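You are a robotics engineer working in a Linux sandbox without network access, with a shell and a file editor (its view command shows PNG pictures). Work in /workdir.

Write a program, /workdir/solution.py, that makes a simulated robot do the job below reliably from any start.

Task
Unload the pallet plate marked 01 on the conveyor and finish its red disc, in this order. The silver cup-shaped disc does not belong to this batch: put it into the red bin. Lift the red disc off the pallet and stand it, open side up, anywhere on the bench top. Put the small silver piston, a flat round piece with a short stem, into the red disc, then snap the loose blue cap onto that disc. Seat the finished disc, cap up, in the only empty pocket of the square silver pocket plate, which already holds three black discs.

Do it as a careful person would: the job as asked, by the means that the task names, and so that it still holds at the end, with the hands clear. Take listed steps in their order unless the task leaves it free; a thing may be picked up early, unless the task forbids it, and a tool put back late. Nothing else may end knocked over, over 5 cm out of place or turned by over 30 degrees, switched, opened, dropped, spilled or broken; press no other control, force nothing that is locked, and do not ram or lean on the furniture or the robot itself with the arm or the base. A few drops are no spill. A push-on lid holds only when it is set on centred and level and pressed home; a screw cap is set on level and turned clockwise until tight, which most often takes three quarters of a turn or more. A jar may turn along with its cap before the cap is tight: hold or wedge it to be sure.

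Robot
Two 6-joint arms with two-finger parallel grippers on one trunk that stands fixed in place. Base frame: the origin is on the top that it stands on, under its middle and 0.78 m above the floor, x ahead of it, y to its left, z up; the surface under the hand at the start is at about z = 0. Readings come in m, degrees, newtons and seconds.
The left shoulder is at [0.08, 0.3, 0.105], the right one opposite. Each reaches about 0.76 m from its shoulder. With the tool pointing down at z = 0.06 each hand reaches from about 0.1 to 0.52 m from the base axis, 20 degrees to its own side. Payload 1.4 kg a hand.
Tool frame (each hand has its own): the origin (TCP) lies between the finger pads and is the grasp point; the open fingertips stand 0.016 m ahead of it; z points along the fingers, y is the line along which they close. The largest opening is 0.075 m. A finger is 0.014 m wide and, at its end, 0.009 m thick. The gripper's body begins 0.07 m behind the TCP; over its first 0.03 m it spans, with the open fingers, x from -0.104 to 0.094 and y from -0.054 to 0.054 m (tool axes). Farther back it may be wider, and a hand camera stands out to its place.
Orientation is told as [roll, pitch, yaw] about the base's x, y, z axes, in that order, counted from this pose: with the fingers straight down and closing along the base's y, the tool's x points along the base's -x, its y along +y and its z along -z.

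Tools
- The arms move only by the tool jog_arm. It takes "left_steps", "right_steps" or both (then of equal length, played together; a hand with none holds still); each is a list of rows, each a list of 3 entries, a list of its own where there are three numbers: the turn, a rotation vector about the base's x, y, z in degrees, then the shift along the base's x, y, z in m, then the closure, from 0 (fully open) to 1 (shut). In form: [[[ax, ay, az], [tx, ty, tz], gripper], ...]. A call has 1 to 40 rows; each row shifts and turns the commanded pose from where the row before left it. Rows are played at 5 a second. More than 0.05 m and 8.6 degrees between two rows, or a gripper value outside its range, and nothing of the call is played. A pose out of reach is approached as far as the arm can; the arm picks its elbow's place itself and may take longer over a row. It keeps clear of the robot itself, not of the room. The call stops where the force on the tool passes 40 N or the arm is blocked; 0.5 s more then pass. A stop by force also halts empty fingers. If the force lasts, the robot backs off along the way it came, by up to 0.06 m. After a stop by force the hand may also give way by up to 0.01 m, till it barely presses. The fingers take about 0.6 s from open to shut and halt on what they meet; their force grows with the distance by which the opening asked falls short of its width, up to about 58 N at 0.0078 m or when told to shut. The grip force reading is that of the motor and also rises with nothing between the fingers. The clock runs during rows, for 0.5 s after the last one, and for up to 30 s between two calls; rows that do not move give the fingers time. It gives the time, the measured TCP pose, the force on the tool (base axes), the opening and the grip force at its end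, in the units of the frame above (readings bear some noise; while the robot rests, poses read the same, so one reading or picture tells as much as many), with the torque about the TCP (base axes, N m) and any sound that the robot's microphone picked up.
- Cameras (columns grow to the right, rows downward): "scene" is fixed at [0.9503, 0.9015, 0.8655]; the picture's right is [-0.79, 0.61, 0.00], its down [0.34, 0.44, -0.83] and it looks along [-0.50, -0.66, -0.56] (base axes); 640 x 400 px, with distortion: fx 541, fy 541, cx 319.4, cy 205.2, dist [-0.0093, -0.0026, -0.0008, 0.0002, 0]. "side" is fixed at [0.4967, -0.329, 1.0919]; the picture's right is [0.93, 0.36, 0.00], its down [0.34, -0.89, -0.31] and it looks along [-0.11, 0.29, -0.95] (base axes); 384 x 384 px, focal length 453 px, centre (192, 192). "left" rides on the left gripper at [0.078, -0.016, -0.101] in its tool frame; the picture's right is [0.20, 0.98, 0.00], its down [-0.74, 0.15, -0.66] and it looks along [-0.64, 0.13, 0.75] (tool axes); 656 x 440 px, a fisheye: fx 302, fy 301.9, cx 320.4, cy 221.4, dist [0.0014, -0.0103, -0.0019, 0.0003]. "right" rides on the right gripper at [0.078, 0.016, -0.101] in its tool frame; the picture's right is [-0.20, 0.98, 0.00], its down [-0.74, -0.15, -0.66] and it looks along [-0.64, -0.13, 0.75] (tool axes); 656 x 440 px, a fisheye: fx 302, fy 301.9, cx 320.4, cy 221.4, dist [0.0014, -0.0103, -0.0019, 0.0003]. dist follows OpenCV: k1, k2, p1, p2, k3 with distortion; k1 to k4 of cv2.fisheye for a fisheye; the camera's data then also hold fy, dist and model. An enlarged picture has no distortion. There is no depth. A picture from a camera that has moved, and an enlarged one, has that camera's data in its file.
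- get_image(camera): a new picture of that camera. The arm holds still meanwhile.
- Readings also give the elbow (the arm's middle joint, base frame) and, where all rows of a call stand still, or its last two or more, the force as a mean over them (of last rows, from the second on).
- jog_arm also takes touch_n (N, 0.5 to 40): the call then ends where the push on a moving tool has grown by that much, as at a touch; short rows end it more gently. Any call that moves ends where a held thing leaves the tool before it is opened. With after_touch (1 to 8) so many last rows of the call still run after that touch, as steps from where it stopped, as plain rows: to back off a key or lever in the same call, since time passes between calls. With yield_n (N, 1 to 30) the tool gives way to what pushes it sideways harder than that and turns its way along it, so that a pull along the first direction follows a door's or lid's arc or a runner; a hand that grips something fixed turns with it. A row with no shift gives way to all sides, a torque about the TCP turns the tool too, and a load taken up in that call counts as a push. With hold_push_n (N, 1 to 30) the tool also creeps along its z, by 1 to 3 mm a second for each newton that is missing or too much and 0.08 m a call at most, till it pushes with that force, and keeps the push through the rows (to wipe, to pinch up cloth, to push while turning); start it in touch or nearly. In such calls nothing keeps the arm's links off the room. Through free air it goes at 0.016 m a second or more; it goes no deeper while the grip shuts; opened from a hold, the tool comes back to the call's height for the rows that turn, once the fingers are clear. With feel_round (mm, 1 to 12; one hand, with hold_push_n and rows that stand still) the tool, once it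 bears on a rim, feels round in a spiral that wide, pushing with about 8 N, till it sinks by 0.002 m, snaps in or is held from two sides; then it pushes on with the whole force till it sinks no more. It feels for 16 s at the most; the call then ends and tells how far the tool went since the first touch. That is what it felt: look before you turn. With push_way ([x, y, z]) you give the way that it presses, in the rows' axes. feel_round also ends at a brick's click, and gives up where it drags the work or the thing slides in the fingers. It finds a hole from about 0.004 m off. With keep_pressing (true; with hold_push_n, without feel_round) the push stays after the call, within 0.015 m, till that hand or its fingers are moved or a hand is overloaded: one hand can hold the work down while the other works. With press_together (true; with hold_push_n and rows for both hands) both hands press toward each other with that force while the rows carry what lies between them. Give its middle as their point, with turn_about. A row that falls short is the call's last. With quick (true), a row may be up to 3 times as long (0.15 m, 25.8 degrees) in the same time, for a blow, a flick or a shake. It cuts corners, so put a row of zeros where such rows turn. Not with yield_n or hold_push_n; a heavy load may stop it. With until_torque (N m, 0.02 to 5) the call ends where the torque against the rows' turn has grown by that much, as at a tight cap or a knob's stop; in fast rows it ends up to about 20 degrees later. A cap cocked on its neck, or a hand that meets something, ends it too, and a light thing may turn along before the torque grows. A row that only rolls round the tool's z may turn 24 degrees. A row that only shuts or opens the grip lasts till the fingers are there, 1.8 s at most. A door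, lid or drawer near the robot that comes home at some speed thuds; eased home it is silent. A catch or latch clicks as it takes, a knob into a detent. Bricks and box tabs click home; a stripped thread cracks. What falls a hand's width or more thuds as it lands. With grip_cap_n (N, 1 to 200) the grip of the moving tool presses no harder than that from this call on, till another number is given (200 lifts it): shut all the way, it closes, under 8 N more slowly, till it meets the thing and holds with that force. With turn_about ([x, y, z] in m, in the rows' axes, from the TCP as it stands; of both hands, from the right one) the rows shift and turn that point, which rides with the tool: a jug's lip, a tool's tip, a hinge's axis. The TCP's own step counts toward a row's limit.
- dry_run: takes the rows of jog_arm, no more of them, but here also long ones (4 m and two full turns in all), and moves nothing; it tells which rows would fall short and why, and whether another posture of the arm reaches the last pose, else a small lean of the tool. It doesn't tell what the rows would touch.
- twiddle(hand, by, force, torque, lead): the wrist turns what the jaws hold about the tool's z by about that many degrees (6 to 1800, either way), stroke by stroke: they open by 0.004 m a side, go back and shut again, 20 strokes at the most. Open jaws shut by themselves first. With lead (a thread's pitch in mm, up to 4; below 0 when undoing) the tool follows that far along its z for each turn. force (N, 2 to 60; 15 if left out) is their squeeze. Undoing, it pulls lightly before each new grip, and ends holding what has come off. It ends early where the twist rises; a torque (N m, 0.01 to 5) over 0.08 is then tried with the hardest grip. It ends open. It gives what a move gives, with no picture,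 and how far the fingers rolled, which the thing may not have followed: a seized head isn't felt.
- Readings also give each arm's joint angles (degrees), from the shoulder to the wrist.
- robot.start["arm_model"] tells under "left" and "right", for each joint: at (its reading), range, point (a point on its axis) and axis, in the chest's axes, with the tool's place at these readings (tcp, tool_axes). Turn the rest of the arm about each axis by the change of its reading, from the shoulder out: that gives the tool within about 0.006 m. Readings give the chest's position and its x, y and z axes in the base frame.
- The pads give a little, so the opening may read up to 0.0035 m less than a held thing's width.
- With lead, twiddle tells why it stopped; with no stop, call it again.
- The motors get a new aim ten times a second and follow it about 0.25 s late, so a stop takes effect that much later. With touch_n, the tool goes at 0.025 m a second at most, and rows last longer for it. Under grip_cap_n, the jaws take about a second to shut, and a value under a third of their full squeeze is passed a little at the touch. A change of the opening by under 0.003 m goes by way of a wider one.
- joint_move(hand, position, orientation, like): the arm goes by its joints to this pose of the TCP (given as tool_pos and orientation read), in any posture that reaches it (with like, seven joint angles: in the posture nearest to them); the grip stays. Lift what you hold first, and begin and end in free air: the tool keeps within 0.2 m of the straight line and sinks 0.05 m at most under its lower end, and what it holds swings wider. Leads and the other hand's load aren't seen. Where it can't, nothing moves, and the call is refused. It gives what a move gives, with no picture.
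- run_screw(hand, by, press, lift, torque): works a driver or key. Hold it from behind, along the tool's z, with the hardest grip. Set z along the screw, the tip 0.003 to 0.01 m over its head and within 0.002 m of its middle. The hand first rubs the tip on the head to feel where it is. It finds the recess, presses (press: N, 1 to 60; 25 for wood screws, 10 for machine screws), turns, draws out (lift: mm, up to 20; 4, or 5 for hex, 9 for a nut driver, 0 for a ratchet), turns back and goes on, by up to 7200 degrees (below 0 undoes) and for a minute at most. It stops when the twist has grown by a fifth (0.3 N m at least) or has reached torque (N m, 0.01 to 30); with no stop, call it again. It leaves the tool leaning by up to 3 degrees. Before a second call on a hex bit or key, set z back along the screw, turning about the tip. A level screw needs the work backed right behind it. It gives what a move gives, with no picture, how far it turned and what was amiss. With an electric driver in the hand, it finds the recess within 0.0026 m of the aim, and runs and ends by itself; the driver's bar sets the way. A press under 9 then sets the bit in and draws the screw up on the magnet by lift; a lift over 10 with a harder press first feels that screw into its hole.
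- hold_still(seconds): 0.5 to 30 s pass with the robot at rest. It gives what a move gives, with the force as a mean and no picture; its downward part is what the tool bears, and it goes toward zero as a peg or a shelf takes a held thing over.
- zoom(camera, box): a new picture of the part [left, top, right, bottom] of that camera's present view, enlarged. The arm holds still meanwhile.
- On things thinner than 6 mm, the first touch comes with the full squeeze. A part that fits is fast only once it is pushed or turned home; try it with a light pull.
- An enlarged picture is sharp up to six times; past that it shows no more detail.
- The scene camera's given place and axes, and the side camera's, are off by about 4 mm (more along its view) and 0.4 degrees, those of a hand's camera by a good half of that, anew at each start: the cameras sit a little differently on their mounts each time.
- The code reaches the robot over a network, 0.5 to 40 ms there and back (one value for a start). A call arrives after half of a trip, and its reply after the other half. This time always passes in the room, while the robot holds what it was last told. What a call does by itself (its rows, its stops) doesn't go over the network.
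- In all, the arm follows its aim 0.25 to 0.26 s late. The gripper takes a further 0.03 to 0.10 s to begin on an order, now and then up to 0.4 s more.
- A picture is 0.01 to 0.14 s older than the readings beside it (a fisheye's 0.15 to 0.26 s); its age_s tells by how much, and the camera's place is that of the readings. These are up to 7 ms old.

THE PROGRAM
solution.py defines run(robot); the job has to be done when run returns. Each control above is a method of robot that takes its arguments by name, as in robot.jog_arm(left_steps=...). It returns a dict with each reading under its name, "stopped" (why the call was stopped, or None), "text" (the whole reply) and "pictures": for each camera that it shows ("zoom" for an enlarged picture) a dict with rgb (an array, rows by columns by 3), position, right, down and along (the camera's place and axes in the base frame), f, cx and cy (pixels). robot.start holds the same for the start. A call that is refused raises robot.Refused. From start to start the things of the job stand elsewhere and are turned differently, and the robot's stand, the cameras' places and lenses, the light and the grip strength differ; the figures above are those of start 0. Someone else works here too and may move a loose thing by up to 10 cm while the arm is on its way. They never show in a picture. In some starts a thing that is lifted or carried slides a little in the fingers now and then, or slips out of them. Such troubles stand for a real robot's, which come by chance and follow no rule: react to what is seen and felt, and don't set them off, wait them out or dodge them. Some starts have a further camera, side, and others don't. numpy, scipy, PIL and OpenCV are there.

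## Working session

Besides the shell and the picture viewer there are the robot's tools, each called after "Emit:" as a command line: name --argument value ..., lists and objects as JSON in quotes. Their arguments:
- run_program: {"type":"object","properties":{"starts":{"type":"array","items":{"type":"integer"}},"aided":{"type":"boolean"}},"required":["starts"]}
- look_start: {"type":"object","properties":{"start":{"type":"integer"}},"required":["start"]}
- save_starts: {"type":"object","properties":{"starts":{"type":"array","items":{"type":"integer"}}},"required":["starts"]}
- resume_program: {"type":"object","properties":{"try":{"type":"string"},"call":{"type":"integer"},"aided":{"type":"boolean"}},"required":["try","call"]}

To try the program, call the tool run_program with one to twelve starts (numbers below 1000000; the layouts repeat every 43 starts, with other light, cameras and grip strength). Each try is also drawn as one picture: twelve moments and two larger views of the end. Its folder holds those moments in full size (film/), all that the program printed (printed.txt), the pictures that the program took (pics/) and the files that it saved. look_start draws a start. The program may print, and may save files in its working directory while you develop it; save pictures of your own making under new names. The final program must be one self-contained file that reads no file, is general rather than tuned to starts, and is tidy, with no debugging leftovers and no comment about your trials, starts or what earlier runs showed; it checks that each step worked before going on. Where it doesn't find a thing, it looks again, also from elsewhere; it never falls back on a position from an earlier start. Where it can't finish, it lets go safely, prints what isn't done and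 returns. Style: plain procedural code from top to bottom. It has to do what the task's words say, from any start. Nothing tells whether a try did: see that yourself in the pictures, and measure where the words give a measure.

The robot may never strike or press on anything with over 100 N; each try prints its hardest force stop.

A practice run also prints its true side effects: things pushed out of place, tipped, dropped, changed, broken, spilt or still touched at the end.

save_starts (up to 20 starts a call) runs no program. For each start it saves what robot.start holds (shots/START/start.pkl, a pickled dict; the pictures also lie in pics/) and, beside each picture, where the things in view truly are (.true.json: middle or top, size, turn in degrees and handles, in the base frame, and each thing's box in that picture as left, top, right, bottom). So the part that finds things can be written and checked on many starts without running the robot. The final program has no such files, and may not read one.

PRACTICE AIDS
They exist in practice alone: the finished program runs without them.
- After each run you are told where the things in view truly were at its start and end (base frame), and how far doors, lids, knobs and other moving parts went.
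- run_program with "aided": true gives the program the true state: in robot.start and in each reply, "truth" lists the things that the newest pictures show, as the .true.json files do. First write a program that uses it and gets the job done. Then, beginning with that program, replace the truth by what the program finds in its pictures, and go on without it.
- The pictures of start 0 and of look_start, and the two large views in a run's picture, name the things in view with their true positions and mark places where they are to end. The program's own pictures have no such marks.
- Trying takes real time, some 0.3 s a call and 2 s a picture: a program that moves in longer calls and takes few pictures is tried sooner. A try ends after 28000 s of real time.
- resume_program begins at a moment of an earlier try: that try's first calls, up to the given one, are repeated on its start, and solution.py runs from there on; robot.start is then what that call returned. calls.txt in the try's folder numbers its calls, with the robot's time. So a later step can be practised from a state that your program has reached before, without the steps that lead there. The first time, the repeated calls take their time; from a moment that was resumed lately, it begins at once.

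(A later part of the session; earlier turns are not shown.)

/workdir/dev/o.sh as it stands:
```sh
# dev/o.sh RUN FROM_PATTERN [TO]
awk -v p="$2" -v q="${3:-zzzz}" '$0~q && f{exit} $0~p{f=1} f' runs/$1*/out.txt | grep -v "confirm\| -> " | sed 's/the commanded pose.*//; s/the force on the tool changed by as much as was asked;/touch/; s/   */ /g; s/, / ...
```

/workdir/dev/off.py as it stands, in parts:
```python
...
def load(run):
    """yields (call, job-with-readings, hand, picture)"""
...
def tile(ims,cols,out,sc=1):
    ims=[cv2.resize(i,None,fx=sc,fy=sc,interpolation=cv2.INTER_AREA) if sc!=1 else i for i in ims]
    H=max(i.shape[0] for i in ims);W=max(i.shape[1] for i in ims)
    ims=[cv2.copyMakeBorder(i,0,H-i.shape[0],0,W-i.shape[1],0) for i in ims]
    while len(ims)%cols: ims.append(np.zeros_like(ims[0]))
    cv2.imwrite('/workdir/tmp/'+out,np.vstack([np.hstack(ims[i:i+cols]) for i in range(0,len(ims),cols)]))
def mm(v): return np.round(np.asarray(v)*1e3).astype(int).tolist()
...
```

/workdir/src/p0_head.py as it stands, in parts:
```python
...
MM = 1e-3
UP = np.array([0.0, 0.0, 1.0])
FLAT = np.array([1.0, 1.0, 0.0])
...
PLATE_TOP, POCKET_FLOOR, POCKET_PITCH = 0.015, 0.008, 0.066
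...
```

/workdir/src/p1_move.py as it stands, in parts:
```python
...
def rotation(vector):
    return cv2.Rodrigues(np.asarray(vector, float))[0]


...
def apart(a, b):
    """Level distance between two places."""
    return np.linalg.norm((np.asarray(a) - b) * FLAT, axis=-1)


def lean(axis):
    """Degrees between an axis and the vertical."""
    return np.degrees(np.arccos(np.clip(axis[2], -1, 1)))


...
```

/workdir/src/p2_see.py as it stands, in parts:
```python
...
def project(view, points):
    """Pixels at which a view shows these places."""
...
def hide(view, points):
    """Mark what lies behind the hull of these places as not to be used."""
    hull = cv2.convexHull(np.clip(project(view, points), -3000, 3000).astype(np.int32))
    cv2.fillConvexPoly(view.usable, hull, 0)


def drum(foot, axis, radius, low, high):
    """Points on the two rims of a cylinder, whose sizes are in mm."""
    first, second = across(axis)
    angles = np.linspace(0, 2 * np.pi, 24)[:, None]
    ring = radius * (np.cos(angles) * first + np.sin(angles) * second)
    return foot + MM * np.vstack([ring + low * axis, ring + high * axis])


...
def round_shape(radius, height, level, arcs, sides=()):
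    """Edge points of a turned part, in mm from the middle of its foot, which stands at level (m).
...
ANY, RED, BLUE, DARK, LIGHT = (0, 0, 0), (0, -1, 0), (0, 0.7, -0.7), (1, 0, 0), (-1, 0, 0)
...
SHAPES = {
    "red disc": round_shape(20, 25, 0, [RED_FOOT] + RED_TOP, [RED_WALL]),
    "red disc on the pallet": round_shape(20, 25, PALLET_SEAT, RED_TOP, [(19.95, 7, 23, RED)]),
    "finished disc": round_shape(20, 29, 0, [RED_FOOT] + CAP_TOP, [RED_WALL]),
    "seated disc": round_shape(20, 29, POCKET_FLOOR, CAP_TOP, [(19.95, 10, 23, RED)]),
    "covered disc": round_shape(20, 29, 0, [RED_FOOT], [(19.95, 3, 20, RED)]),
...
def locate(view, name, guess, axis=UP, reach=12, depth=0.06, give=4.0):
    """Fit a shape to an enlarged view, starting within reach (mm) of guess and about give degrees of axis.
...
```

View /workdir/tmp/b.png

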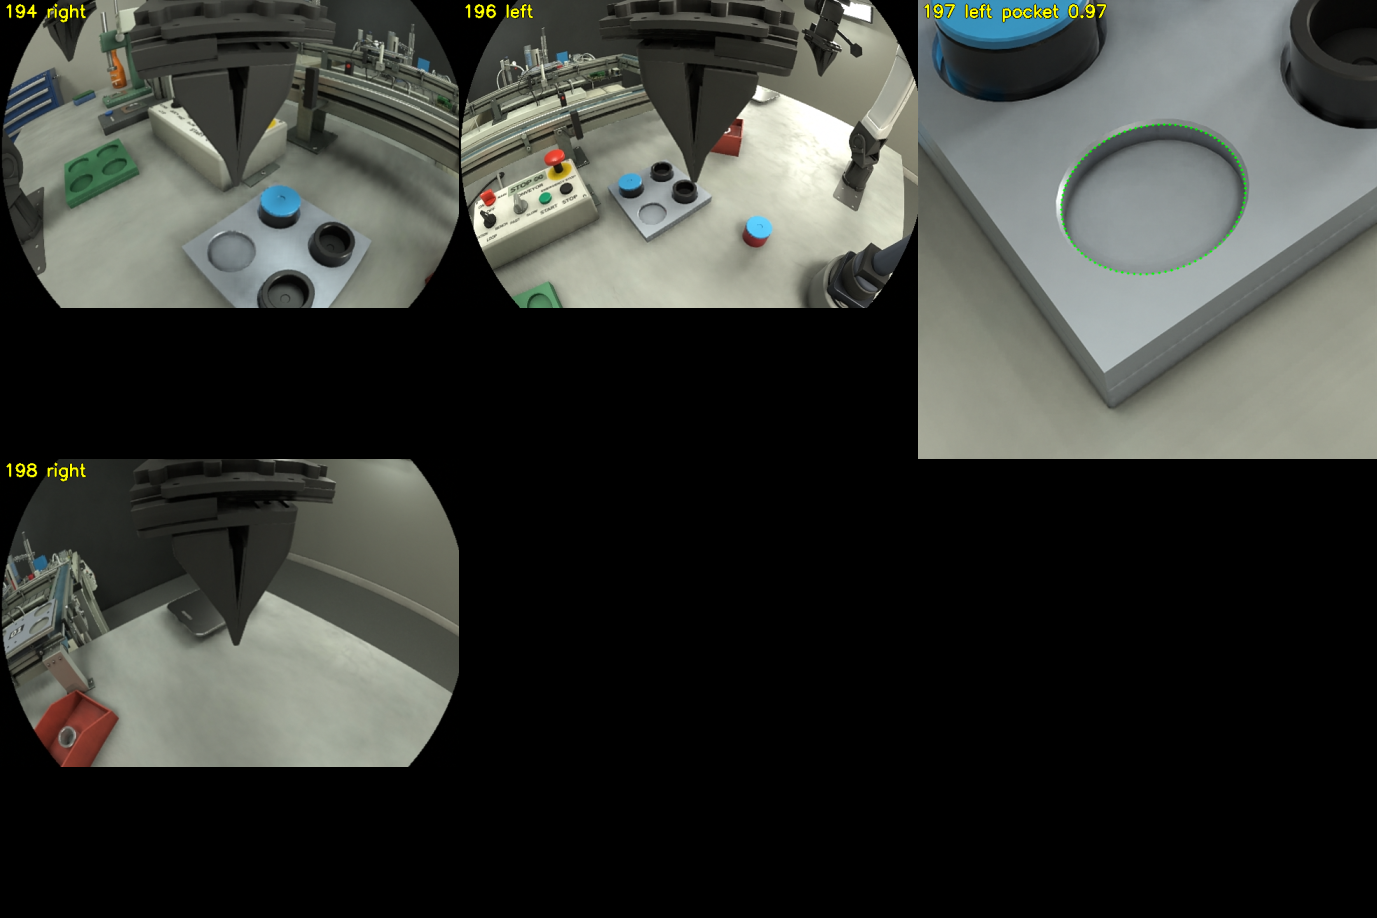

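View /workdir/tmp/a.png

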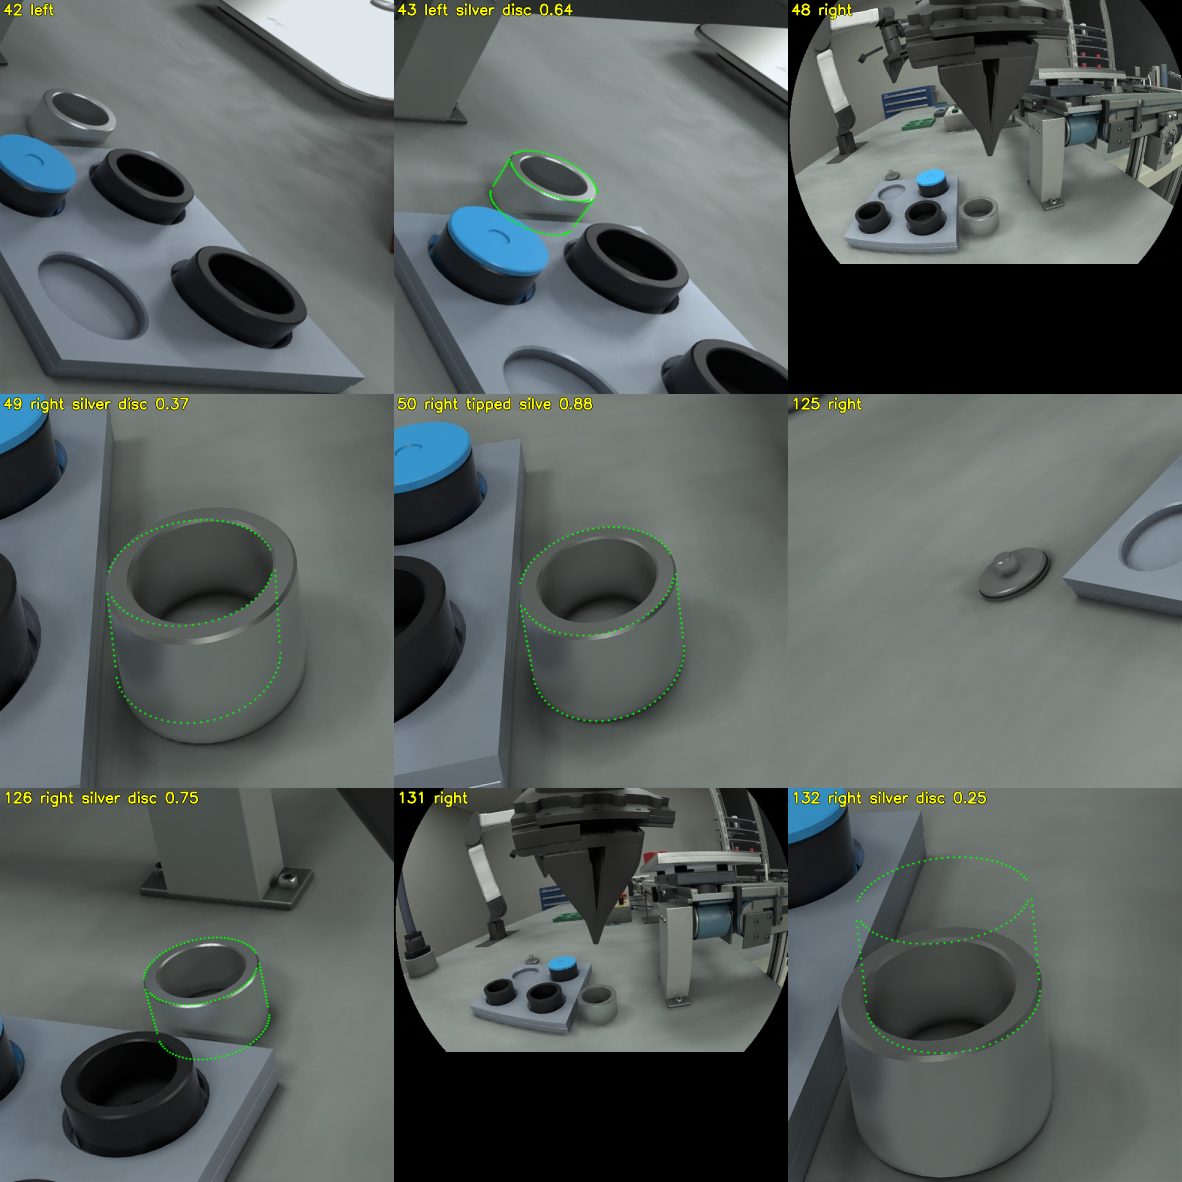

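```bash
cd /workdir; sh dev/o.sh 022_start0 "^327" | head -60; sh dev/o.sh 022_start5 "===== snap" ; python dev/ov.py 022_start0 225,247,254,292,299,303 3 0.75
```

```text
327 # stopped in row 18 (right hand): touch 
327 in pocket [-1.7,-1.5,3.3]
327 TRUE [('piston',[0.348,-0.049,0.021],1)]
328 spot [300.0,84.0,0.0]
330 spot [312.0,72.0,0.0]
332 fit r held finished disc 1.0 [311.2,69.9,76.3] ax [0.5,0.8] d [0.2,0.2,-0.2] err [-5,11,5] 1
335 # stopped in row 5 (right hand): touch 
336 # stopped in row 9 (right hand): touch 
336 set down [311.3,71.6,4.8]
339 fit r finished disc 0.986 [311.9,71.9,5.6] ax [0.6,0.0] d [-0.1,-0.1,5.6] err [-4,13,6] 0
340 ===== seat_disc
341 plan right 15 [0] 0.096 
344 fit r pocket 0.866 [349.6,-35.2,4.1] ax [-0.6,-0.6] d [2.9,2.6,-3.9] err [3,14,-4] None
345 plan right 15 [30] 0.223 
347 plan right 15 [0,0] 0.191 
350 fit r finished disc 0.978 [315.4,73.4,2.0] ax [0.3,0.1] d [1.5,2.0,-8.8] err [-1,14,2] 0
352 plan right 15 [0,0] 0.191 
355 fit r finished disc 0.993 [316.5,75.1,1.6] ax [0.2,0.0] d [0.2,1.0,1.0] err [1,16,2] 0
358 gripped finished disc 0.038 [5.7,0.0,29.4]
361 plan right 15 [0] 0.101 
364 fit r pocket 0.928 [352.9,-33.5,4.3] ax [-0.7,-0.3] d [2.5,3.2,-3.7] err [6,15,-4] None
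366 fit r held finished disc 0.98 [351.8,-34.2,44.5] ax [0.3,0.3] d [-1.5,0.3,-0.2] err [5,15,1] 0
366 fit r pocket 0.953 [353.0,-33.6,6.4] ax [-0.5,-0.4] d [0.5,-0.3,-0.1] err [6,15,-2] None
366 line up [-1.2,-0.7,38.1] lean 0.572
368 fit r held finished disc 1.0 [352.1,-33.7,20.7] ax [-0.2,-0.1] d [-0.2,-0.1,0.2] err [4,14,3] 1
368 fit r pocket 0.808 [352.7,-33.6,6.9] ax [-0.2,0.6] d [0.3,0.4,-0.5] err [6,15,-1] None
368 line up [-0.6,-0.1,13.9] lean 0.431
369 # stopped in row 11 (right hand): touch 
370 # stopped in row 3 (right hand): touch 
370 in pocket [-0.7,-0.5,4.0]
370 TRUE [('piston',[0.349,-0.049,0.021],1)]
375 fit r held finished disc 1.0 [353.4,-32.7,20.8] ax [0.1,0.1] d [-0.1,-0.1,0.1] err [4,15,4] 1
375 fit r pocket 0.825 [353.0,-32.5,7.5] ax [0.1,0.6] d [-0.0,0.7,-0.2] err [6,17,-1] None
375 line up [0.3,-0.2,13.4] lean 0.295
376 # stopped in row 13 (right hand): touch 
377 # stopped in row 4 (right hand): touch 
377 in pocket [-1.3,-0.7,3.6]
377 TRUE [('piston',[0.349,-0.049,0.021],0)]
381 fit r held finished disc 1.0 [354.0,-31.5,20.8] ax [0.2,0.1] d [-0.0,-0.0,-0.1] err [4,15,4] 0
381 fit r pocket 0.808 [353.1,-31.6,7.1] ax [1.5,1.1] d [-0.2,0.4,-0.8] err [6,17,-1] None
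381 line up [0.9,0.0,13.8] lean 0.313
384 fit r held finished disc 1.0 [354.1,-30.5,21.0] ax [0.0,-0.0] d [-0.1,-0.0,0.1] err [4,17,5] 0
384 fit r pocket 0.859 [353.4,-30.5,8.4] ax [0.0,0.6] d [-0.6,0.3,0.5] err [6,18,0] None
384 line up [0.7,-0.0,12.7] lean 0.317
385 # stopped in row 5 (right hand): touch 
386 # stopped in row 3 (right hand): touch 
386 in pocket [0.7,-0.1,11.3]
386 TRUE [('piston',[0.35,-0.047,0.028],1)]
389 fit r held finished disc 1.0 [354.3,-29.4,20.8] ax [-0.2,0.0] d [0.1,0.0,-0.2] err [4,18,5] 0
389 fit r pocket 0.808 [353.2,-30.0,7.8] ax [0.9,0.6] d [-0.2,0.3,-0.3] err [6,19,0] None
389 line up [1.2,0.6,13.0] lean 0.43
394 fit r held finished disc 1.0 [353.7,-29.2,21.4] ax [0.3,0.2] d [-0.1,-0.0,0.1] err [5,17,4] 0
394 fit r pocket 0.773 [353.2,-31.5,12.7] ax [-4.1,-1.0] d [-0.5,-1.9,4.8] err [6,18,5] None
394 line up [0.6,2.4,8.7] lean 1.348
398 fit r held finished disc 1.0 [350.3,-32.5,22.0] ax [-0.1,-0.2] d [0.0,0.0,-0.0] err [2,16,2] 1
398 fit r pocket 0.825 [350.9,-32.5,6.4] ax [-0.2,-0.5] d [1.1,0.9,-2.7] err [4,16,-2] None
398 line up [-0.6,-0.0,15.6] lean 0.516
399 # stopped in row 11 (right hand): touch 
400 # stopped in row 3 (right hand): touch 
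400 in pocket [-0.3,-0.4,9.0]
116 ===== snap_cap
118 plan left 15 [0,0] 0.139 
121 fit l cap 0.935 [199.8,-126.7,5.2] ax [0.8,1.2] d [0.3,0.2,0.7] err [3,-7,5] 0
123 plan left 15 [0,0] 0.141 
126 fit l cap 0.909 [201.3,-127.5,0.6] ax [0.6,1.4] d [-0.6,-0.5,0.1] err [4,-7,1] 0
128 # stopped in row 3 (left hand): touch 
129 # stopped in row 2 (left hand): touch 
129 touch at [-0.7,-0.9,10.5]
132 gripped cap 0.0 [2.7,0.0,19.6]
135 ===== snap_cap
137 plan left 15 [0,0] 0.14 
140 fit l cap 0.922 [200.9,-124.2,-0.1] ax [0.4,0.2] d [0.4,-0.0,-0.0] err [4,-4,0] 0
142 plan left 15 [0,0] 0.14 
145 fit l cap 0.922 [202.3,-123.7,-1.2] ax [0.3,0.7] d [0.8,0.2,-1.1] err [5,-4,-1] 0
147 # stopped in row 7 (left hand): touch 
148 # stopped in row 8 (left hand): touch 
148 touch at [0.3,-0.4,2.5]
152 gripped cap 0.039 [2.8,-0.0,19.7]
155 plan left 15 [0] 0.051 
158 fit l red disc 0.955 [309.6,307.3,-1.9] ax [1.1,-1.5] d [-19.8,-3.0,33.1] err [6,5,-2] 0
158 inside 1.076 0.651 0.194
158 TRUE [('disc',[0.376,-0.29,0.016],0),('disc',[0.304,0.302,0.013],0),('piston',[0.304,0.302,0.013],0)]
160 fit l held cap 0.935 [316.9,306.0,37.8] ax [-0.9,0.6] d [3.3,1.0,-0.9] err [12,3,-1] 2
160 fit l red disc 0.958 [313.3,305.0,0.4] ax [0.5,-0.4] d [-0.0,0.3,0.8] err [9,3,0] 0
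160 line up [3.5,1.0,37.4] lean 1.1
162 fit l held cap 1.0 [312.4,304.8,29.1] ax [0.9,0.8] d [-1.2,-0.1,1.0] err [11,2,0] 1
162 fit l red disc 0.758 [313.7,303.7,0.0] ax [0.6,-0.3] d [-0.2,-0.7,-0.2] err [10,2,0] 0
162 line up [-1.4,1.1,29.0] lean 0.9
164 fit l held cap 0.983 [313.3,303.8,28.1] ax [0.7,0.2] d [-0.2,-0.0,0.2] err [11,1,0] 1
164 fit l red disc 0.758 [313.9,303.4,0.3] ax [0.4,-0.3] d [0.0,-0.2,0.2] err [10,1,0] 0
164 line up [-0.6,0.5,27.8] lean 0.122
170 fit l held cap 1.0 [314.4,303.8,28.3] ax [0.5,0.0] d [-0.2,0.0,0.3] err [11,2,0] 1
170 fit l red disc 0.795 [314.0,304.1,0.0] ax [1.0,-0.4] d [0.2,0.8,-0.1] err [10,2,0] 0
170 line up [0.3,-0.3,28.3] lean 0.0
171 # stopped in row 9 (left hand): touch 
172 cap sunk 3.863 False
172 TRUE [('piston',[0.304,0.302,0.013],0),('cap',[0.303,0.302,0.026],1),('cap',[0.36,0.073,0.031],0)]
175 fit l covered disc 1.0 [314.4,303.9,0.7] ax [0.0,-0.2] d [-0.0,-0.1,0.7] err [10,2,1] 0
178 # stopped in row 13 (left hand): touch 
179 # heard: snap
179 pressed True
179 TRUE [('piston',[0.305,0.302,0.013],0),('cap',[0.305,0.302,0.025],1),('cap',[0.36,0.073,0.031],0)]
182 fit l finished disc 0.978 [315.3,303.6,-1.0] ax [0.9,0.1] d [1.4,-0.3,-1.3] err [10,2,-1] 0
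182 TRUE [('disc',[0.376,-0.29,0.016],0),('disc',[0.305,0.302,0.013],0),('piston',[0.305,0.302,0.013],0),('cap',[0.305,0.302,0.025],0),('cap',[0.36,0.073,0.031],0)]
183 ===== seat_disc
184 plan left 15 [0] 0.084 
187 fit l pocket 0.99 [306.8,66.1,4.8] ax [-0.4,0.9] d [2.6,-1.5,-3.2] err [13,-7,-3] None
188 plan left 15 [-15] 0.136 
190 plan left 15 [0,0] 0.12 
193 fit l finished disc 0.971 [315.2,304.9,1.0] ax [0.4,-0.1] d [0.5,1.0,-5.3] err [10,3,1] 0
195 plan left 15 [0,0] 0.119 
198 fit l finished disc 0.978 [315.6,305.0,0.3] ax [0.7,-0.0] d [-0.1,0.4,-0.2] err [11,3,0] 0
201 gripped finished disc 0.039 [4.6,0.0,28.8]
204 plan left 15 [0] 0.068 
207 fit l pocket 0.979 [305.5,66.3,6.0] ax [-0.6,1.0] d [2.2,-1.3,-2.0] err [12,-7,-2] None
209 fit l held finished disc 0.938 [303.3,69.9,44.7] ax [0.5,-0.0] d [0.5,0.5,0.7] err [6,-4,3] 1
209 fit l pocket 0.968 [302.7,67.3,7.2] ax [-0.8,1.0] d [-0.8,-1.6,0.2] err [9,-6,-1] None
209 line up [0.8,2.4,37.5] lean 0.427
211 fit l held finished disc 1.0 [300.3,69.5,20.4] ax [0.9,-0.5] d [-0.0,0.2,-0.0] err [5,-2,3] 0
211 fit l pocket 0.687 [298.3,70.4,14.2] ax [-4.0,4.1] d [-2.6,1.1,6.7] err [4,-3,6] None
211 line up [2.1,-1.0,6.2] lean 2.033
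214 fit l held finished disc 0.969 [295.7,73.3,21.1] ax [-0.4,0.0] d [0.1,-0.1,0.0] err [4,-1,-1] 2
214 fit l pocket 0.704 [296.1,73.5,9.7] ax [-3.3,2.5] d [0.6,0.4,0.2] err [2,0,2] None
214 line up [-0.3,-0.2,11.4] lean 0.0
215 # stopped in row 19 (left hand): touch 
215 in pocket [0.3,-0.2,-2.6]
215 TRUE [('piston',[0.292,0.073,0.021],2)]
218 fit l seated disc 0.978 [294.0,76.0,5.9] ax [2.0,-1.3] d [-0.0,0.7,-2.5] err [1,3,-2] 0
218 TRUE [('disc',[0.376,-0.29,0.016],0),('disc',[0.293,0.073,0.021],0),('piston',[0.292,0.073,0.021],0),('cap',[0.293,0.073,0.033],0),('cap',[0.36,0.073,0.031],0)]
220 real 581.471 cpu 37.691
6
```

View /workdir/tmp/a.png

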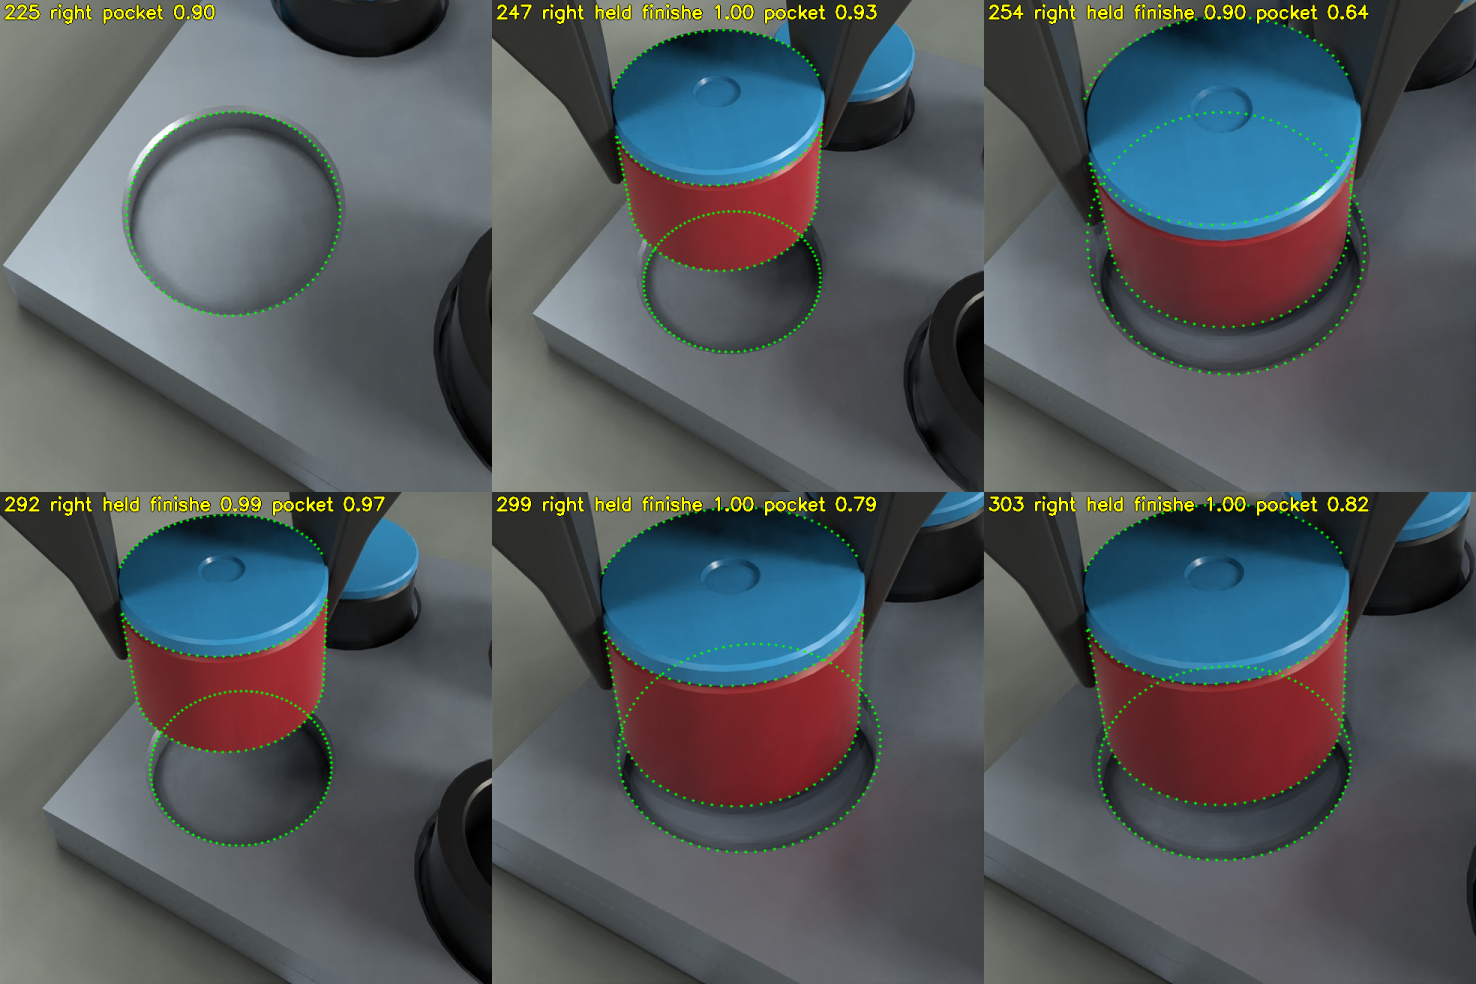

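```bash
cd /workdir; cat > dev/t6.py <<'E'
exec(open('/workdir/dev/off.py').read())
ims=[]
for run,calls in (('022_start0',(247,292,366,368)),('022_start5',(209,211))):
    job,views,L,EX=load('/workdir/runs/'+run); V={v.call:v for v in views}
    for c in calls:
        v=V[c]; e=[e for cc,t,e in EX if cc==c and e['label'].startswith('held')][0]
        T=v.truth; pk=[np.array(t['top']) for t in T if 'second pocket' in t['name']][0]
        d=min((np.array(t['centre']) for t in T if t['name']=='disc'),key=lambda p:apart(p,pk))
        up=v.axes@e['up']; R=rotation(np.cross(up,UP)); v.axes=R@v.axes
        v.eye=d-v.axes@(e['foot']+.0125*e['axis'])
        g=np.arange(-28,28,.1); P=pk*FLAT+.015*UP+MM*np.stack(np.meshgrid(g,g,[0.]),-1)[:,:,0]
        im=cv2.remap(v.rgb[:,:,::-1].copy(),project(v,P).astype(np.float32),None,cv2.INTER_LINEAR)
        im=cv2.convertScaleAbs(im,alpha=1.8,beta=-60)
        for r in (21,22,23,24):
            for a in range(0,360,10): cv2.circle(im,(int(280+10*r*np.cos(np.radians(a))),int(280+10*r*np.sin(np.radians(a)))),1,(0,255,0) if r==22 else (0,255,255),-1)
        ims.append(im); print(c,pk,d)
tile(ims,3,'a.png',.9)
L,EX=pickle.load(open('/workdir/runs/022_start5/log.pkl','rb'))
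for c in list(range(125,132))+list(range(145,151)):
    n,k,r=L[c]
    if n=='jog_arm': print(c,len(k['left_steps']),k.get('touch_n'),r['left_tool_pos'],r['left_force'],r['stopped'])
E
python dev/t6.py
```

```text
247 [ 0.347 -0.049  0.008] [ 0.347 -0.048  0.053]
292 [ 0.347 -0.049  0.008] [ 0.346 -0.049  0.056]
366 [ 0.347 -0.049  0.008] [ 0.347 -0.049  0.056]
368 [ 0.347 -0.049  0.008] [ 0.348 -0.048  0.031]
209 [0.294 0.073 0.008] [0.297 0.074 0.054]
211 [0.294 0.073 0.008] [0.295 0.072 0.03 ]
125 6 None [0.1984, -0.1171, 0.0442] [0.7, -1.1, 1.8] None
127 3 None [0.1978, -0.1184, 0.0339] [0.6, -0.4, 1.2] None
128 20 4 [0.198, -0.1189, 0.0315] [-0.1, 0.0, 0.2] stopped in row 3 (left hand): the force on the tool changed by as much as was asked; the commanded pose now lies on the row's line, as far along as the tool got
129 18 5 [0.1976, -0.1191, 0.0316] [1.3, -1.0, 0.8] stopped in row 2 (left hand): the force on the tool changed by as much as was asked; the commanded pose now lies on the row's line, as far along as the tool got
130 2 None [0.198, -0.1182, 0.0324] [0.7, -4.9, 0.2] None
131 2 None [0.1978, -0.1183, 0.0334] [-0.3, 0.9, -1.0] None
146 3 None [0.1986, -0.1171, 0.0301] [0.2, -2.5, 0.2] None
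147 20 4 [0.1994, -0.1174, 0.0269] [-0.5, 2.6, -0.8] stopped in row 7 (left hand): the force on the tool changed by as much as was asked; the commanded pose now lies on the row's line, as far along as the tool got
148 17 5 [0.1988, -0.1178, 0.0224] [0.5, -1.5, 1.6] stopped in row 8 (left hand): the force on the tool changed by as much as was asked; the commanded pose now lies on the row's line, as far along as the tool got
149 2 None [0.199, -0.1178, 0.0233] [-0.6, 1.4, -2.2] None
150 2 None [0.1981, -0.1181, 0.0238] [0.4, 1.9, -1.6] None
```

View /workdir/tmp/a.png

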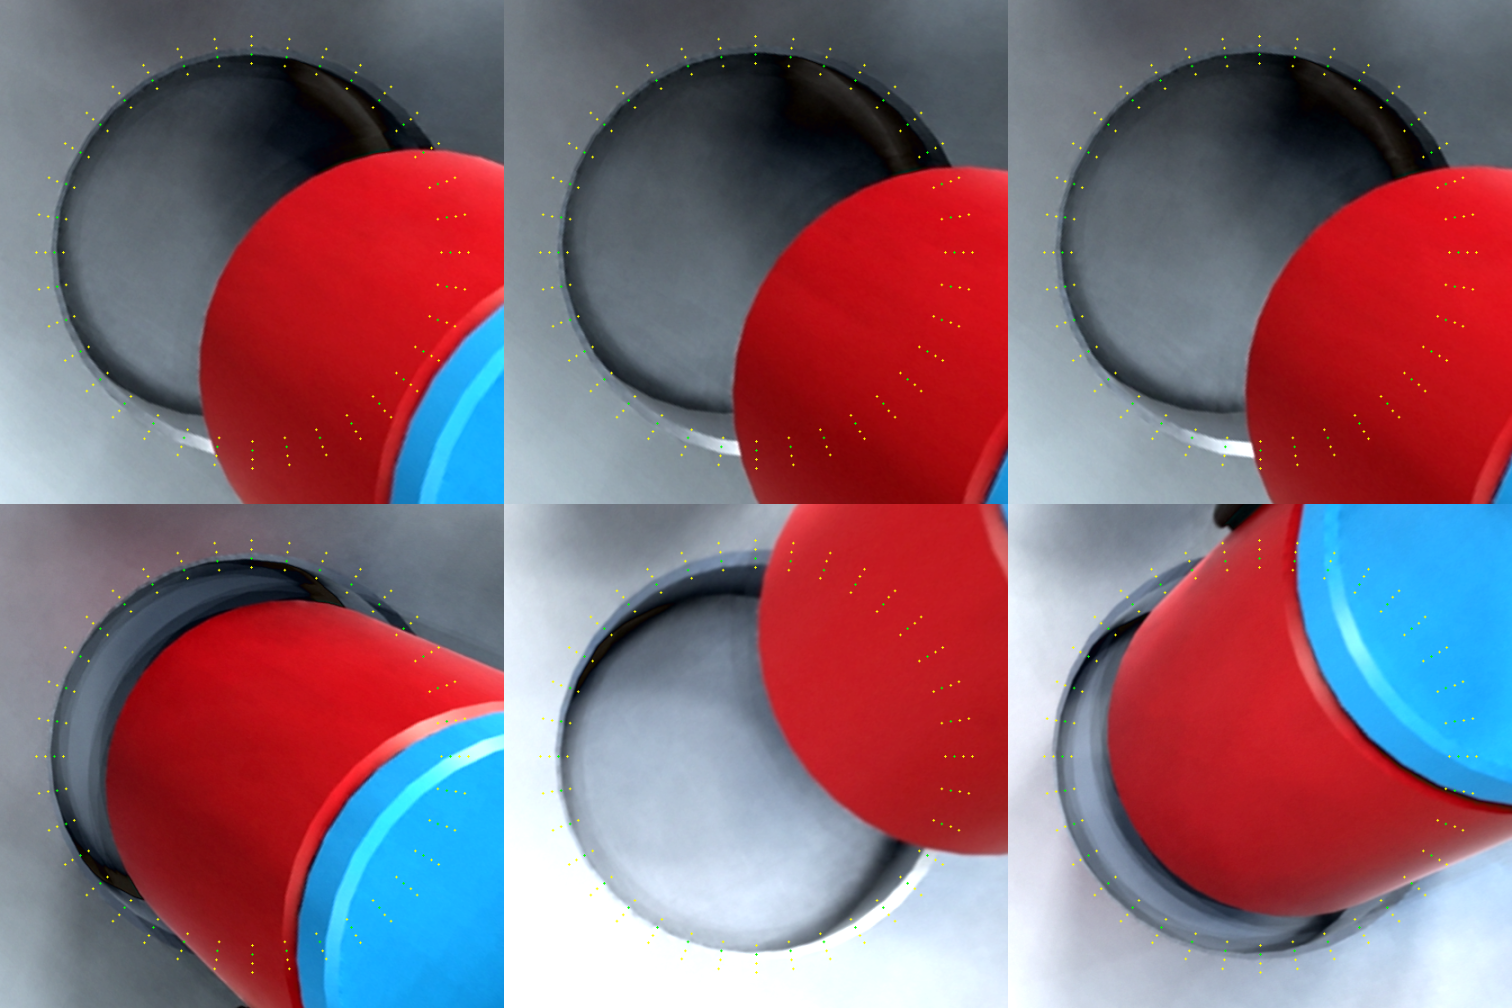

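```bash
cd /workdir; cat > dev/t7.py <<'E'
exec(open('/workdir/dev/off.py').read())
M={'old':[(22,7,-180,176,0,ANY)],
   'two':[(22.5,7,-180,176,0,ANY),(21,5.5,60,300,0,ANY)],
   'three':[(22.5,7,-180,176,0,ANY),(21,5.5,60,300,0,ANY),(21,0,115,245,0,ANY)],
   'thr2':[(22.5,7,-180,176,0,ANY),(21,5.5,60,300,0,ANY),(21,0,115,245,0,LIGHT)],
   'thr3':[(22.5,7,-180,176,0,ANY),(21,5.5,-180,176,0,ANY),(21,0,115,245,0,ANY)]}
rng=np.random.default_rng(0); S={k:[] for k in M}
for run in ('022_start0','022_start5','018_start9'):
    job,views,L,EX=load('/workdir/runs/'+run); V={v.call:v for v in views}
    for c,t,e in EX:
        if e['label']!='held finished disc' or not any(cc==c and x['label']=='pocket' for cc,_,x in EX) or e['fit']<.93: continue
        v=V[c]; T=v.truth; pk=[np.array(t['top']) for t in T if 'second pocket' in t['name']]
        if not pk: continue
        pk=pk[0]; d=min((np.array(t['centre']) for t in T if t['name']=='disc'),key=lambda p:apart(p,pk))
        up=v.axes@e['up']; R=rotation(np.cross(up,UP)); v.axes=R@v.axes
        v.eye=d-v.axes@(e['foot']+.0125*e['axis'])
        hide(v,drum(v.eye+v.axes@e['foot'],v.axes@e['axis'],21,0,29))
        g=pk+rng.normal(0,.002,3); out=[]
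        for k,m in M.items():
            SHAPES['pocket']=round_shape(22,7,POCKET_FLOOR,m)
            s=locate(v,'pocket',g,give=float(sys.argv[1]),depth=float(sys.argv[2])); out.append(f'{k} {s.fit:.2f} {mm(s.foot-pk)} {lean(s.axis):.0f}'); S[k].append(s.foot-pk)
        print(run[4:],c,round(d[2]-.0205,3),' | '.join(out))
for k in S: print(k,(np.sqrt(np.mean(np.square(S[k]),0))*1e3).round(1))
E
python dev/t7.py 1 0.06
```

```text
start0 247 0.032 old 0.93 [2, 1, -9] 7 | two 0.66 [3, 2, -6] 0 | three 0.55 [5, 2, -9] 4 | thr2 0.55 [5, 2, -9] 4 | thr3 0.50 [3, 2, -6] 0
start0 292 0.036 old 0.95 [2, 1, -3] 1 | two 0.77 [4, 2, -6] 1 | three 0.54 [4, 1, -3] 4 | thr2 0.63 [4, 2, -6] 1 | thr3 0.58 [4, 2, -6] 1
start0 299 0.009 old 0.79 [1, -1, 0] 4 | two 0.55 [3, 1, -3] 3 | three 0.46 [3, 1, -3] 3 | thr2 0.46 [3, 1, -3] 3 | thr3 0.54 [1, -1, -3] 3
start0 303 0.015 old 0.77 [0, 0, 0] 3 | two 0.53 [3, 2, -5] 0 | three 0.44 [3, 2, -5] 0 | thr2 0.44 [3, 2, -5] 0 | thr3 0.58 [-1, -1, -2] 7
start0 308 0.01 old 0.81 [2, 1, -4] 2 | two 0.53 [4, 2, -6] 1 | three 0.44 [4, 2, -6] 1 | thr2 0.44 [4, 2, -6] 1 | thr3 0.58 [-1, -1, -1] 6
start0 314 0.008 old 0.84 [1, 0, 0] 4 | two 0.54 [3, 2, -3] 4 | three 0.45 [3, 2, -3] 4 | thr2 0.45 [3, 2, -3] 4 | thr3 0.51 [0, 0, -3] 6
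start0 318 0.009 old 0.81 [2, 1, -4] 0 | two 0.55 [4, 2, -6] 0 | three 0.46 [4, 2, -6] 0 | thr2 0.46 [4, 2, -6] 0 | thr3 0.53 [1, 1, -6] 8
start0 323 0.008 old 0.77 [1, 0, 0] 3 | two 0.56 [3, 1, -3] 4 | three 0.47 [3, 1, -3] 4 | thr2 0.47 [3, 1, -3] 4 | thr3 0.54 [0, 0, -3] 7
start0 326 0.012 old 0.82 [1, 1, -4] 0 | two 0.54 [3, 2, -6] 0 | three 0.45 [3, 2, -6] 0 | thr2 0.45 [3, 2, -6] 0 | thr3 0.51 [1, 0, -7] 8
start0 366 0.036 old 0.95 [1, 1, -3] 0 | two 0.65 [2, 0, -1] 3 | three 0.59 [3, 2, -5] 1 | thr2 0.59 [3, 2, -5] 1 | thr3 0.59 [1, -1, -1] 1
start0 368 0.01 old 0.81 [2, 1, -3] 0 | two 0.51 [4, 3, -6] 0 | three 0.42 [4, 3, -6] 0 | thr2 0.42 [4, 3, -6] 0 | thr3 0.46 [2, 0, -6] 7
start0 375 0.009 old 0.82 [2, 1, -4] 0 | two 0.52 [4, 3, -7] 0 | three 0.43 [4, 3, -7] 0 | thr2 0.43 [4, 3, -7] 0 | thr3 0.54 [-1, 0, -3] 7
start0 381 0.008 old 0.84 [2, 2, -5] 1 | two 0.55 [4, 3, -6] 0 | three 0.46 [4, 3, -6] 0 | thr2 0.46 [4, 3, -6] 0 | thr3 0.59 [-1, 0, -2] 5
start0 384 0.008 old 0.82 [2, 1, -4] 0 | two 0.55 [4, 2, -7] 0 | three 0.46 [4, 2, -7] 0 | thr2 0.46 [4, 2, -7] 0 | thr3 0.58 [0, -1, -2] 6
start0 389 0.008 old 0.77 [1, 0, 0] 4 | two 0.53 [4, 2, -6] 0 | three 0.44 [4, 2, -6] 0 | thr2 0.44 [4, 2, -6] 0 | thr3 0.56 [-1, 0, -2] 6
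start0 394 0.008 old 0.77 [1, 0, 0] 4 | two 0.53 [3, 2, -3] 4 | three 0.44 [3, 2, -3] 4 | thr2 0.44 [3, 2, -3] 4 | thr3 0.48 [3, 1, -7] 7
start0 398 0.012 old 0.86 [2, 1, -4] 0 | two 0.56 [4, 2, -6] 0 | three 0.47 [4, 2, -6] 0 | thr2 0.47 [4, 2, -6] 0 | thr3 0.49 [2, 0, -7] 7
start5 209 0.034 old 0.97 [2, -2, -4] 1 | two 0.80 [4, -3, -7] 1 | three 0.68 [4, -3, -7] 1 | thr2 0.69 [4, -3, -7] 1 | thr3 0.62 [4, -3, -7] 1
start5 211 0.009 old 0.77 [0, 1, -1] 3 | two 0.45 [-1, 0, 1] 1 | three 0.37 [-1, 0, 1] 1 | thr2 0.37 [-1, 0, 1] 1 | thr3 0.64 [-2, 1, 1] 4
start5 214 0.015 old 0.67 [-2, 1, 3] 4 | two 0.45 [1, -1, -2] 3 | three 0.37 [1, -1, -2] 3 | thr2 0.37 [1, -1, -2] 3 | thr3 0.57 [-2, 1, -1] 6
start9 168 0.034 old 0.95 [2, -1, -3] 1 | two 0.83 [4, -2, -6] 1 | three 0.75 [4, -2, -6] 1 | thr2 0.76 [4, -2, -6] 1 | thr3 0.63 [4, -2, -6] 1
old [1.6 1.  3.5]
two [3.4 2.  5.1]
three [3.5 2.  5.4]
thr2 [3.5 2.1 5.5]
thr3 [2.1 1.1 4.5]
```

```bash
cd /workdir; python - <<'E'
s=open('dev/t7.py').read()
s=s.replace("rng=np","""M={'in':[(21,5.5,-180,176,0,ANY)],'inf':[(21,5.5,-180,176,0,ANY),(21,0,115,245,0,ANY)],
   'N3':[(22.5,7,45,315,0,ANY),(21,5.5,-180,176,0,ANY),(21,0,115,245,0,ANY)],'N2':[(22.5,7,45,315,0,ANY),(21,5.5,-180,176,0,ANY)]}
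import inspect
src=open('/workdir/src/p2_see.py').read(); src=src[src.index('def locate'):src.index('def calibrate')]
exec(src.replace('def locate','def locate2').replace('(1.5, 1.0, 0.7, 0.5)','(0.7, 0.6, 0.5)'))
rng=np""").replace("s=locate(v,","s=(locate2 if k[0]=='N' else locate)(v,")
open('dev/t7.py','w').write(s)
E
python dev/t7.py 1 0.06
```

```text
start0 247 0.032 in 0.91 [-2, -2, 5] 0 | inf 0.66 [-1, -2, 2] 4 | N3 0.42 [2, 1, -5] 0 | N2 0.52 [3, 1, -5] 2
start0 292 0.036 in 0.95 [-2, -2, 5] 1 | inf 0.79 [-2, -2, 5] 1 | N3 0.44 [3, 1, -5] 0 | N2 0.50 [2, 1, -5] 0
start0 299 0.009 in 0.82 [-2, -2, 3] 0 | inf 0.60 [-2, -2, 3] 0 | N3 0.59 [-1, -1, 1] 0 | N2 0.71 [-1, -1, 1] 0
start0 303 0.015 in 0.81 [-3, -2, 4] 0 | inf 0.59 [-3, -2, 4] 0 | N3 0.59 [-1, -1, 1] 1 | N2 0.70 [-1, -1, 1] 1
start0 308 0.01 in 0.81 [-2, -1, 2] 2 | inf 0.59 [-2, -1, 2] 2 | N3 0.61 [-1, -1, 2] 1 | N2 0.73 [-1, -1, 2] 1
start0 314 0.008 in 0.79 [-2, -1, 3] 0 | inf 0.58 [-2, -1, 3] 0 | N3 0.59 [-1, 0, 1] 0 | N2 0.71 [-1, 0, 1] 0
start0 318 0.009 in 0.81 [-2, -1, 3] 0 | inf 0.59 [-2, -1, 3] 0 | N3 0.60 [-1, -1, 1] 1 | N2 0.72 [-1, -1, 1] 1
start0 323 0.008 in 0.82 [-2, -1, 3] 0 | inf 0.60 [-2, -1, 3] 0 | N3 0.59 [-1, -1, 1] 0 | N2 0.71 [-1, -1, 1] 0
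start0 326 0.012 in 0.81 [-3, -1, 3] 0 | inf 0.59 [-3, -1, 3] 0 | N3 0.57 [-2, -1, 1] 1 | N2 0.68 [-2, -1, 1] 1
start0 366 0.036 in 0.95 [-3, -2, 5] 0 | inf 0.80 [-3, -2, 5] 0 | N3 0.67 [-2, -1, 3] 0 | N2 0.76 [-2, -1, 3] 0
start0 368 0.01 in 0.79 [-2, -1, 3] 0 | inf 0.58 [-2, -1, 3] 0 | N3 0.55 [-1, -1, 1] 1 | N2 0.66 [-1, -1, 1] 1
start0 375 0.009 in 0.82 [-2, -1, 3] 0 | inf 0.60 [-2, -1, 3] 0 | N3 0.59 [-2, -1, 1] 1 | N2 0.70 [-2, -1, 1] 1
start0 381 0.008 in 0.82 [-2, -1, 2] 1 | inf 0.60 [-2, -1, 2] 1 | N3 0.64 [-1, 0, 1] 0 | N2 0.76 [-1, 0, 1] 0
start0 384 0.008 in 0.77 [-2, -2, 2] 0 | inf 0.56 [-2, -2, 2] 0 | N3 0.62 [-1, -1, 1] 0 | N2 0.74 [-1, -1, 1] 0
start0 389 0.008 in 0.81 [-2, -1, 2] 0 | inf 0.59 [-2, -1, 2] 0 | N3 0.60 [-1, -1, 1] 0 | N2 0.72 [-1, -1, 1] 0
start0 394 0.008 in 0.75 [-3, -2, 6] 4 | inf 0.55 [-3, -2, 6] 4 | N3 0.57 [-1, 0, 1] 0 | N2 0.68 [-1, 0, 1] 0
start0 398 0.012 in 0.84 [-2, -2, 3] 0 | inf 0.62 [-2, -2, 3] 0 | N3 0.59 [-1, -1, 1] 1 | N2 0.71 [-1, -1, 1] 1
start5 209 0.034 in 0.97 [-2, 1, 4] 1 | inf 0.85 [-2, 1, 4] 1 | N3 0.68 [-1, 1, 1] 1 | N2 0.79 [-1, 1, 1] 0
start5 211 0.009 in 0.75 [-4, 3, 6] 2 | inf 0.55 [-4, 3, 6] 2 | N3 0.57 [-2, 1, 1] 1 | N2 0.68 [-2, 1, 1] 1
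start5 214 0.015 in 0.72 [-3, 2, 4] 0 | inf 0.52 [-3, 2, 4] 0 | N3 0.53 [-2, 1, 1] 1 | N2 0.63 [-2, 1, 1] 1
start9 168 0.034 in 0.97 [-3, 1, 4] 1 | inf 0.92 [-3, 1, 4] 1 | N3 0.58 [2, -2, -5] 1 | N2 0.73 [-1, 0, -2] 4
in [2.4 1.7 3.7]
inf [2.4 1.7 3.6]
N3 [1.5 0.9 2.2]
N2 [1.5 0.9 2. ]
```

```bash
cd /workdir; python - <<'E'
s=open('dev/t7.py').read()
s=s.replace("import inspect","""M={'in':[(21.5,6,-180,176,0,ANY)],'inf':[(21.5,6,-180,176,0,ANY),(21.5,0,115,245,0,ANY)],
   'N3':[(22.5,7,45,315,0,ANY),(21.5,6,-180,176,0,ANY),(21.5,0,115,245,0,ANY)],'N2':[(22.5,7,45,315,0,ANY),(21.5,6,-180,176,0,ANY)]}
import inspect""")
open('dev/t7.py','w').write(s)
E
python dev/t7.py 1 0.06 | awk 'NR<5||NR==10||NR>17'
```

```text
start0 247 0.032 in 0.84 [0, 0, 1] 1 | inf 0.67 [1, -1, -1] 3 | N3 0.57 [1, 0, -5] 7 | N2 0.65 [1, 0, -5] 7
start0 292 0.036 in 0.84 [0, -1, 1] 1 | inf 0.81 [0, -1, 1] 1 | N3 0.56 [4, 2, -6] 3 | N2 0.64 [4, 2, -6] 3
start0 299 0.009 in 0.81 [-1, -2, 3] 3 | inf 0.59 [-1, -2, 3] 3 | N3 0.56 [-1, -1, 1] 0 | N2 0.68 [-1, -1, 1] 0
start0 303 0.015 in 0.77 [-2, -1, 4] 3 | inf 0.57 [-2, -1, 4] 3 | N3 0.51 [-1, -1, 1] 0 | N2 0.62 [-1, -1, 1] 0
start0 366 0.036 in 0.98 [-1, -1, 2] 0 | inf 0.81 [-1, -1, 2] 0 | N3 0.56 [3, 2, -6] 1 | N2 0.62 [3, 2, -5] 1
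start5 209 0.034 in 0.98 [0, 0, 0] 1 | inf 0.87 [0, 0, 0] 1 | N3 0.76 [2, -2, -3] 2 | N2 0.81 [2, -2, -3] 3
start5 211 0.009 in 0.68 [-3, 1, 7] 6 | inf 0.50 [-3, 1, 7] 6 | N3 0.51 [-1, 0, 1] 0 | N2 0.62 [-1, 0, 1] 0
start5 214 0.015 in 0.75 [-1, 1, 0] 1 | inf 0.56 [-1, 1, 0] 1 | N3 0.53 [-1, 1, 1] 0 | N2 0.64 [-1, 1, 1] 0
start9 168 0.034 in 0.97 [-1, 0, 1] 1 | inf 0.94 [-1, 0, 0] 1 | N3 0.60 [3, -2, -5] 1 | N2 0.62 [2, -2, -5] 0
in [1.  0.7 2.2]
inf [1.  0.8 2.2]
N3 [1.6 1.  2.7]
N2 [1.5 0.9 2.7]
```

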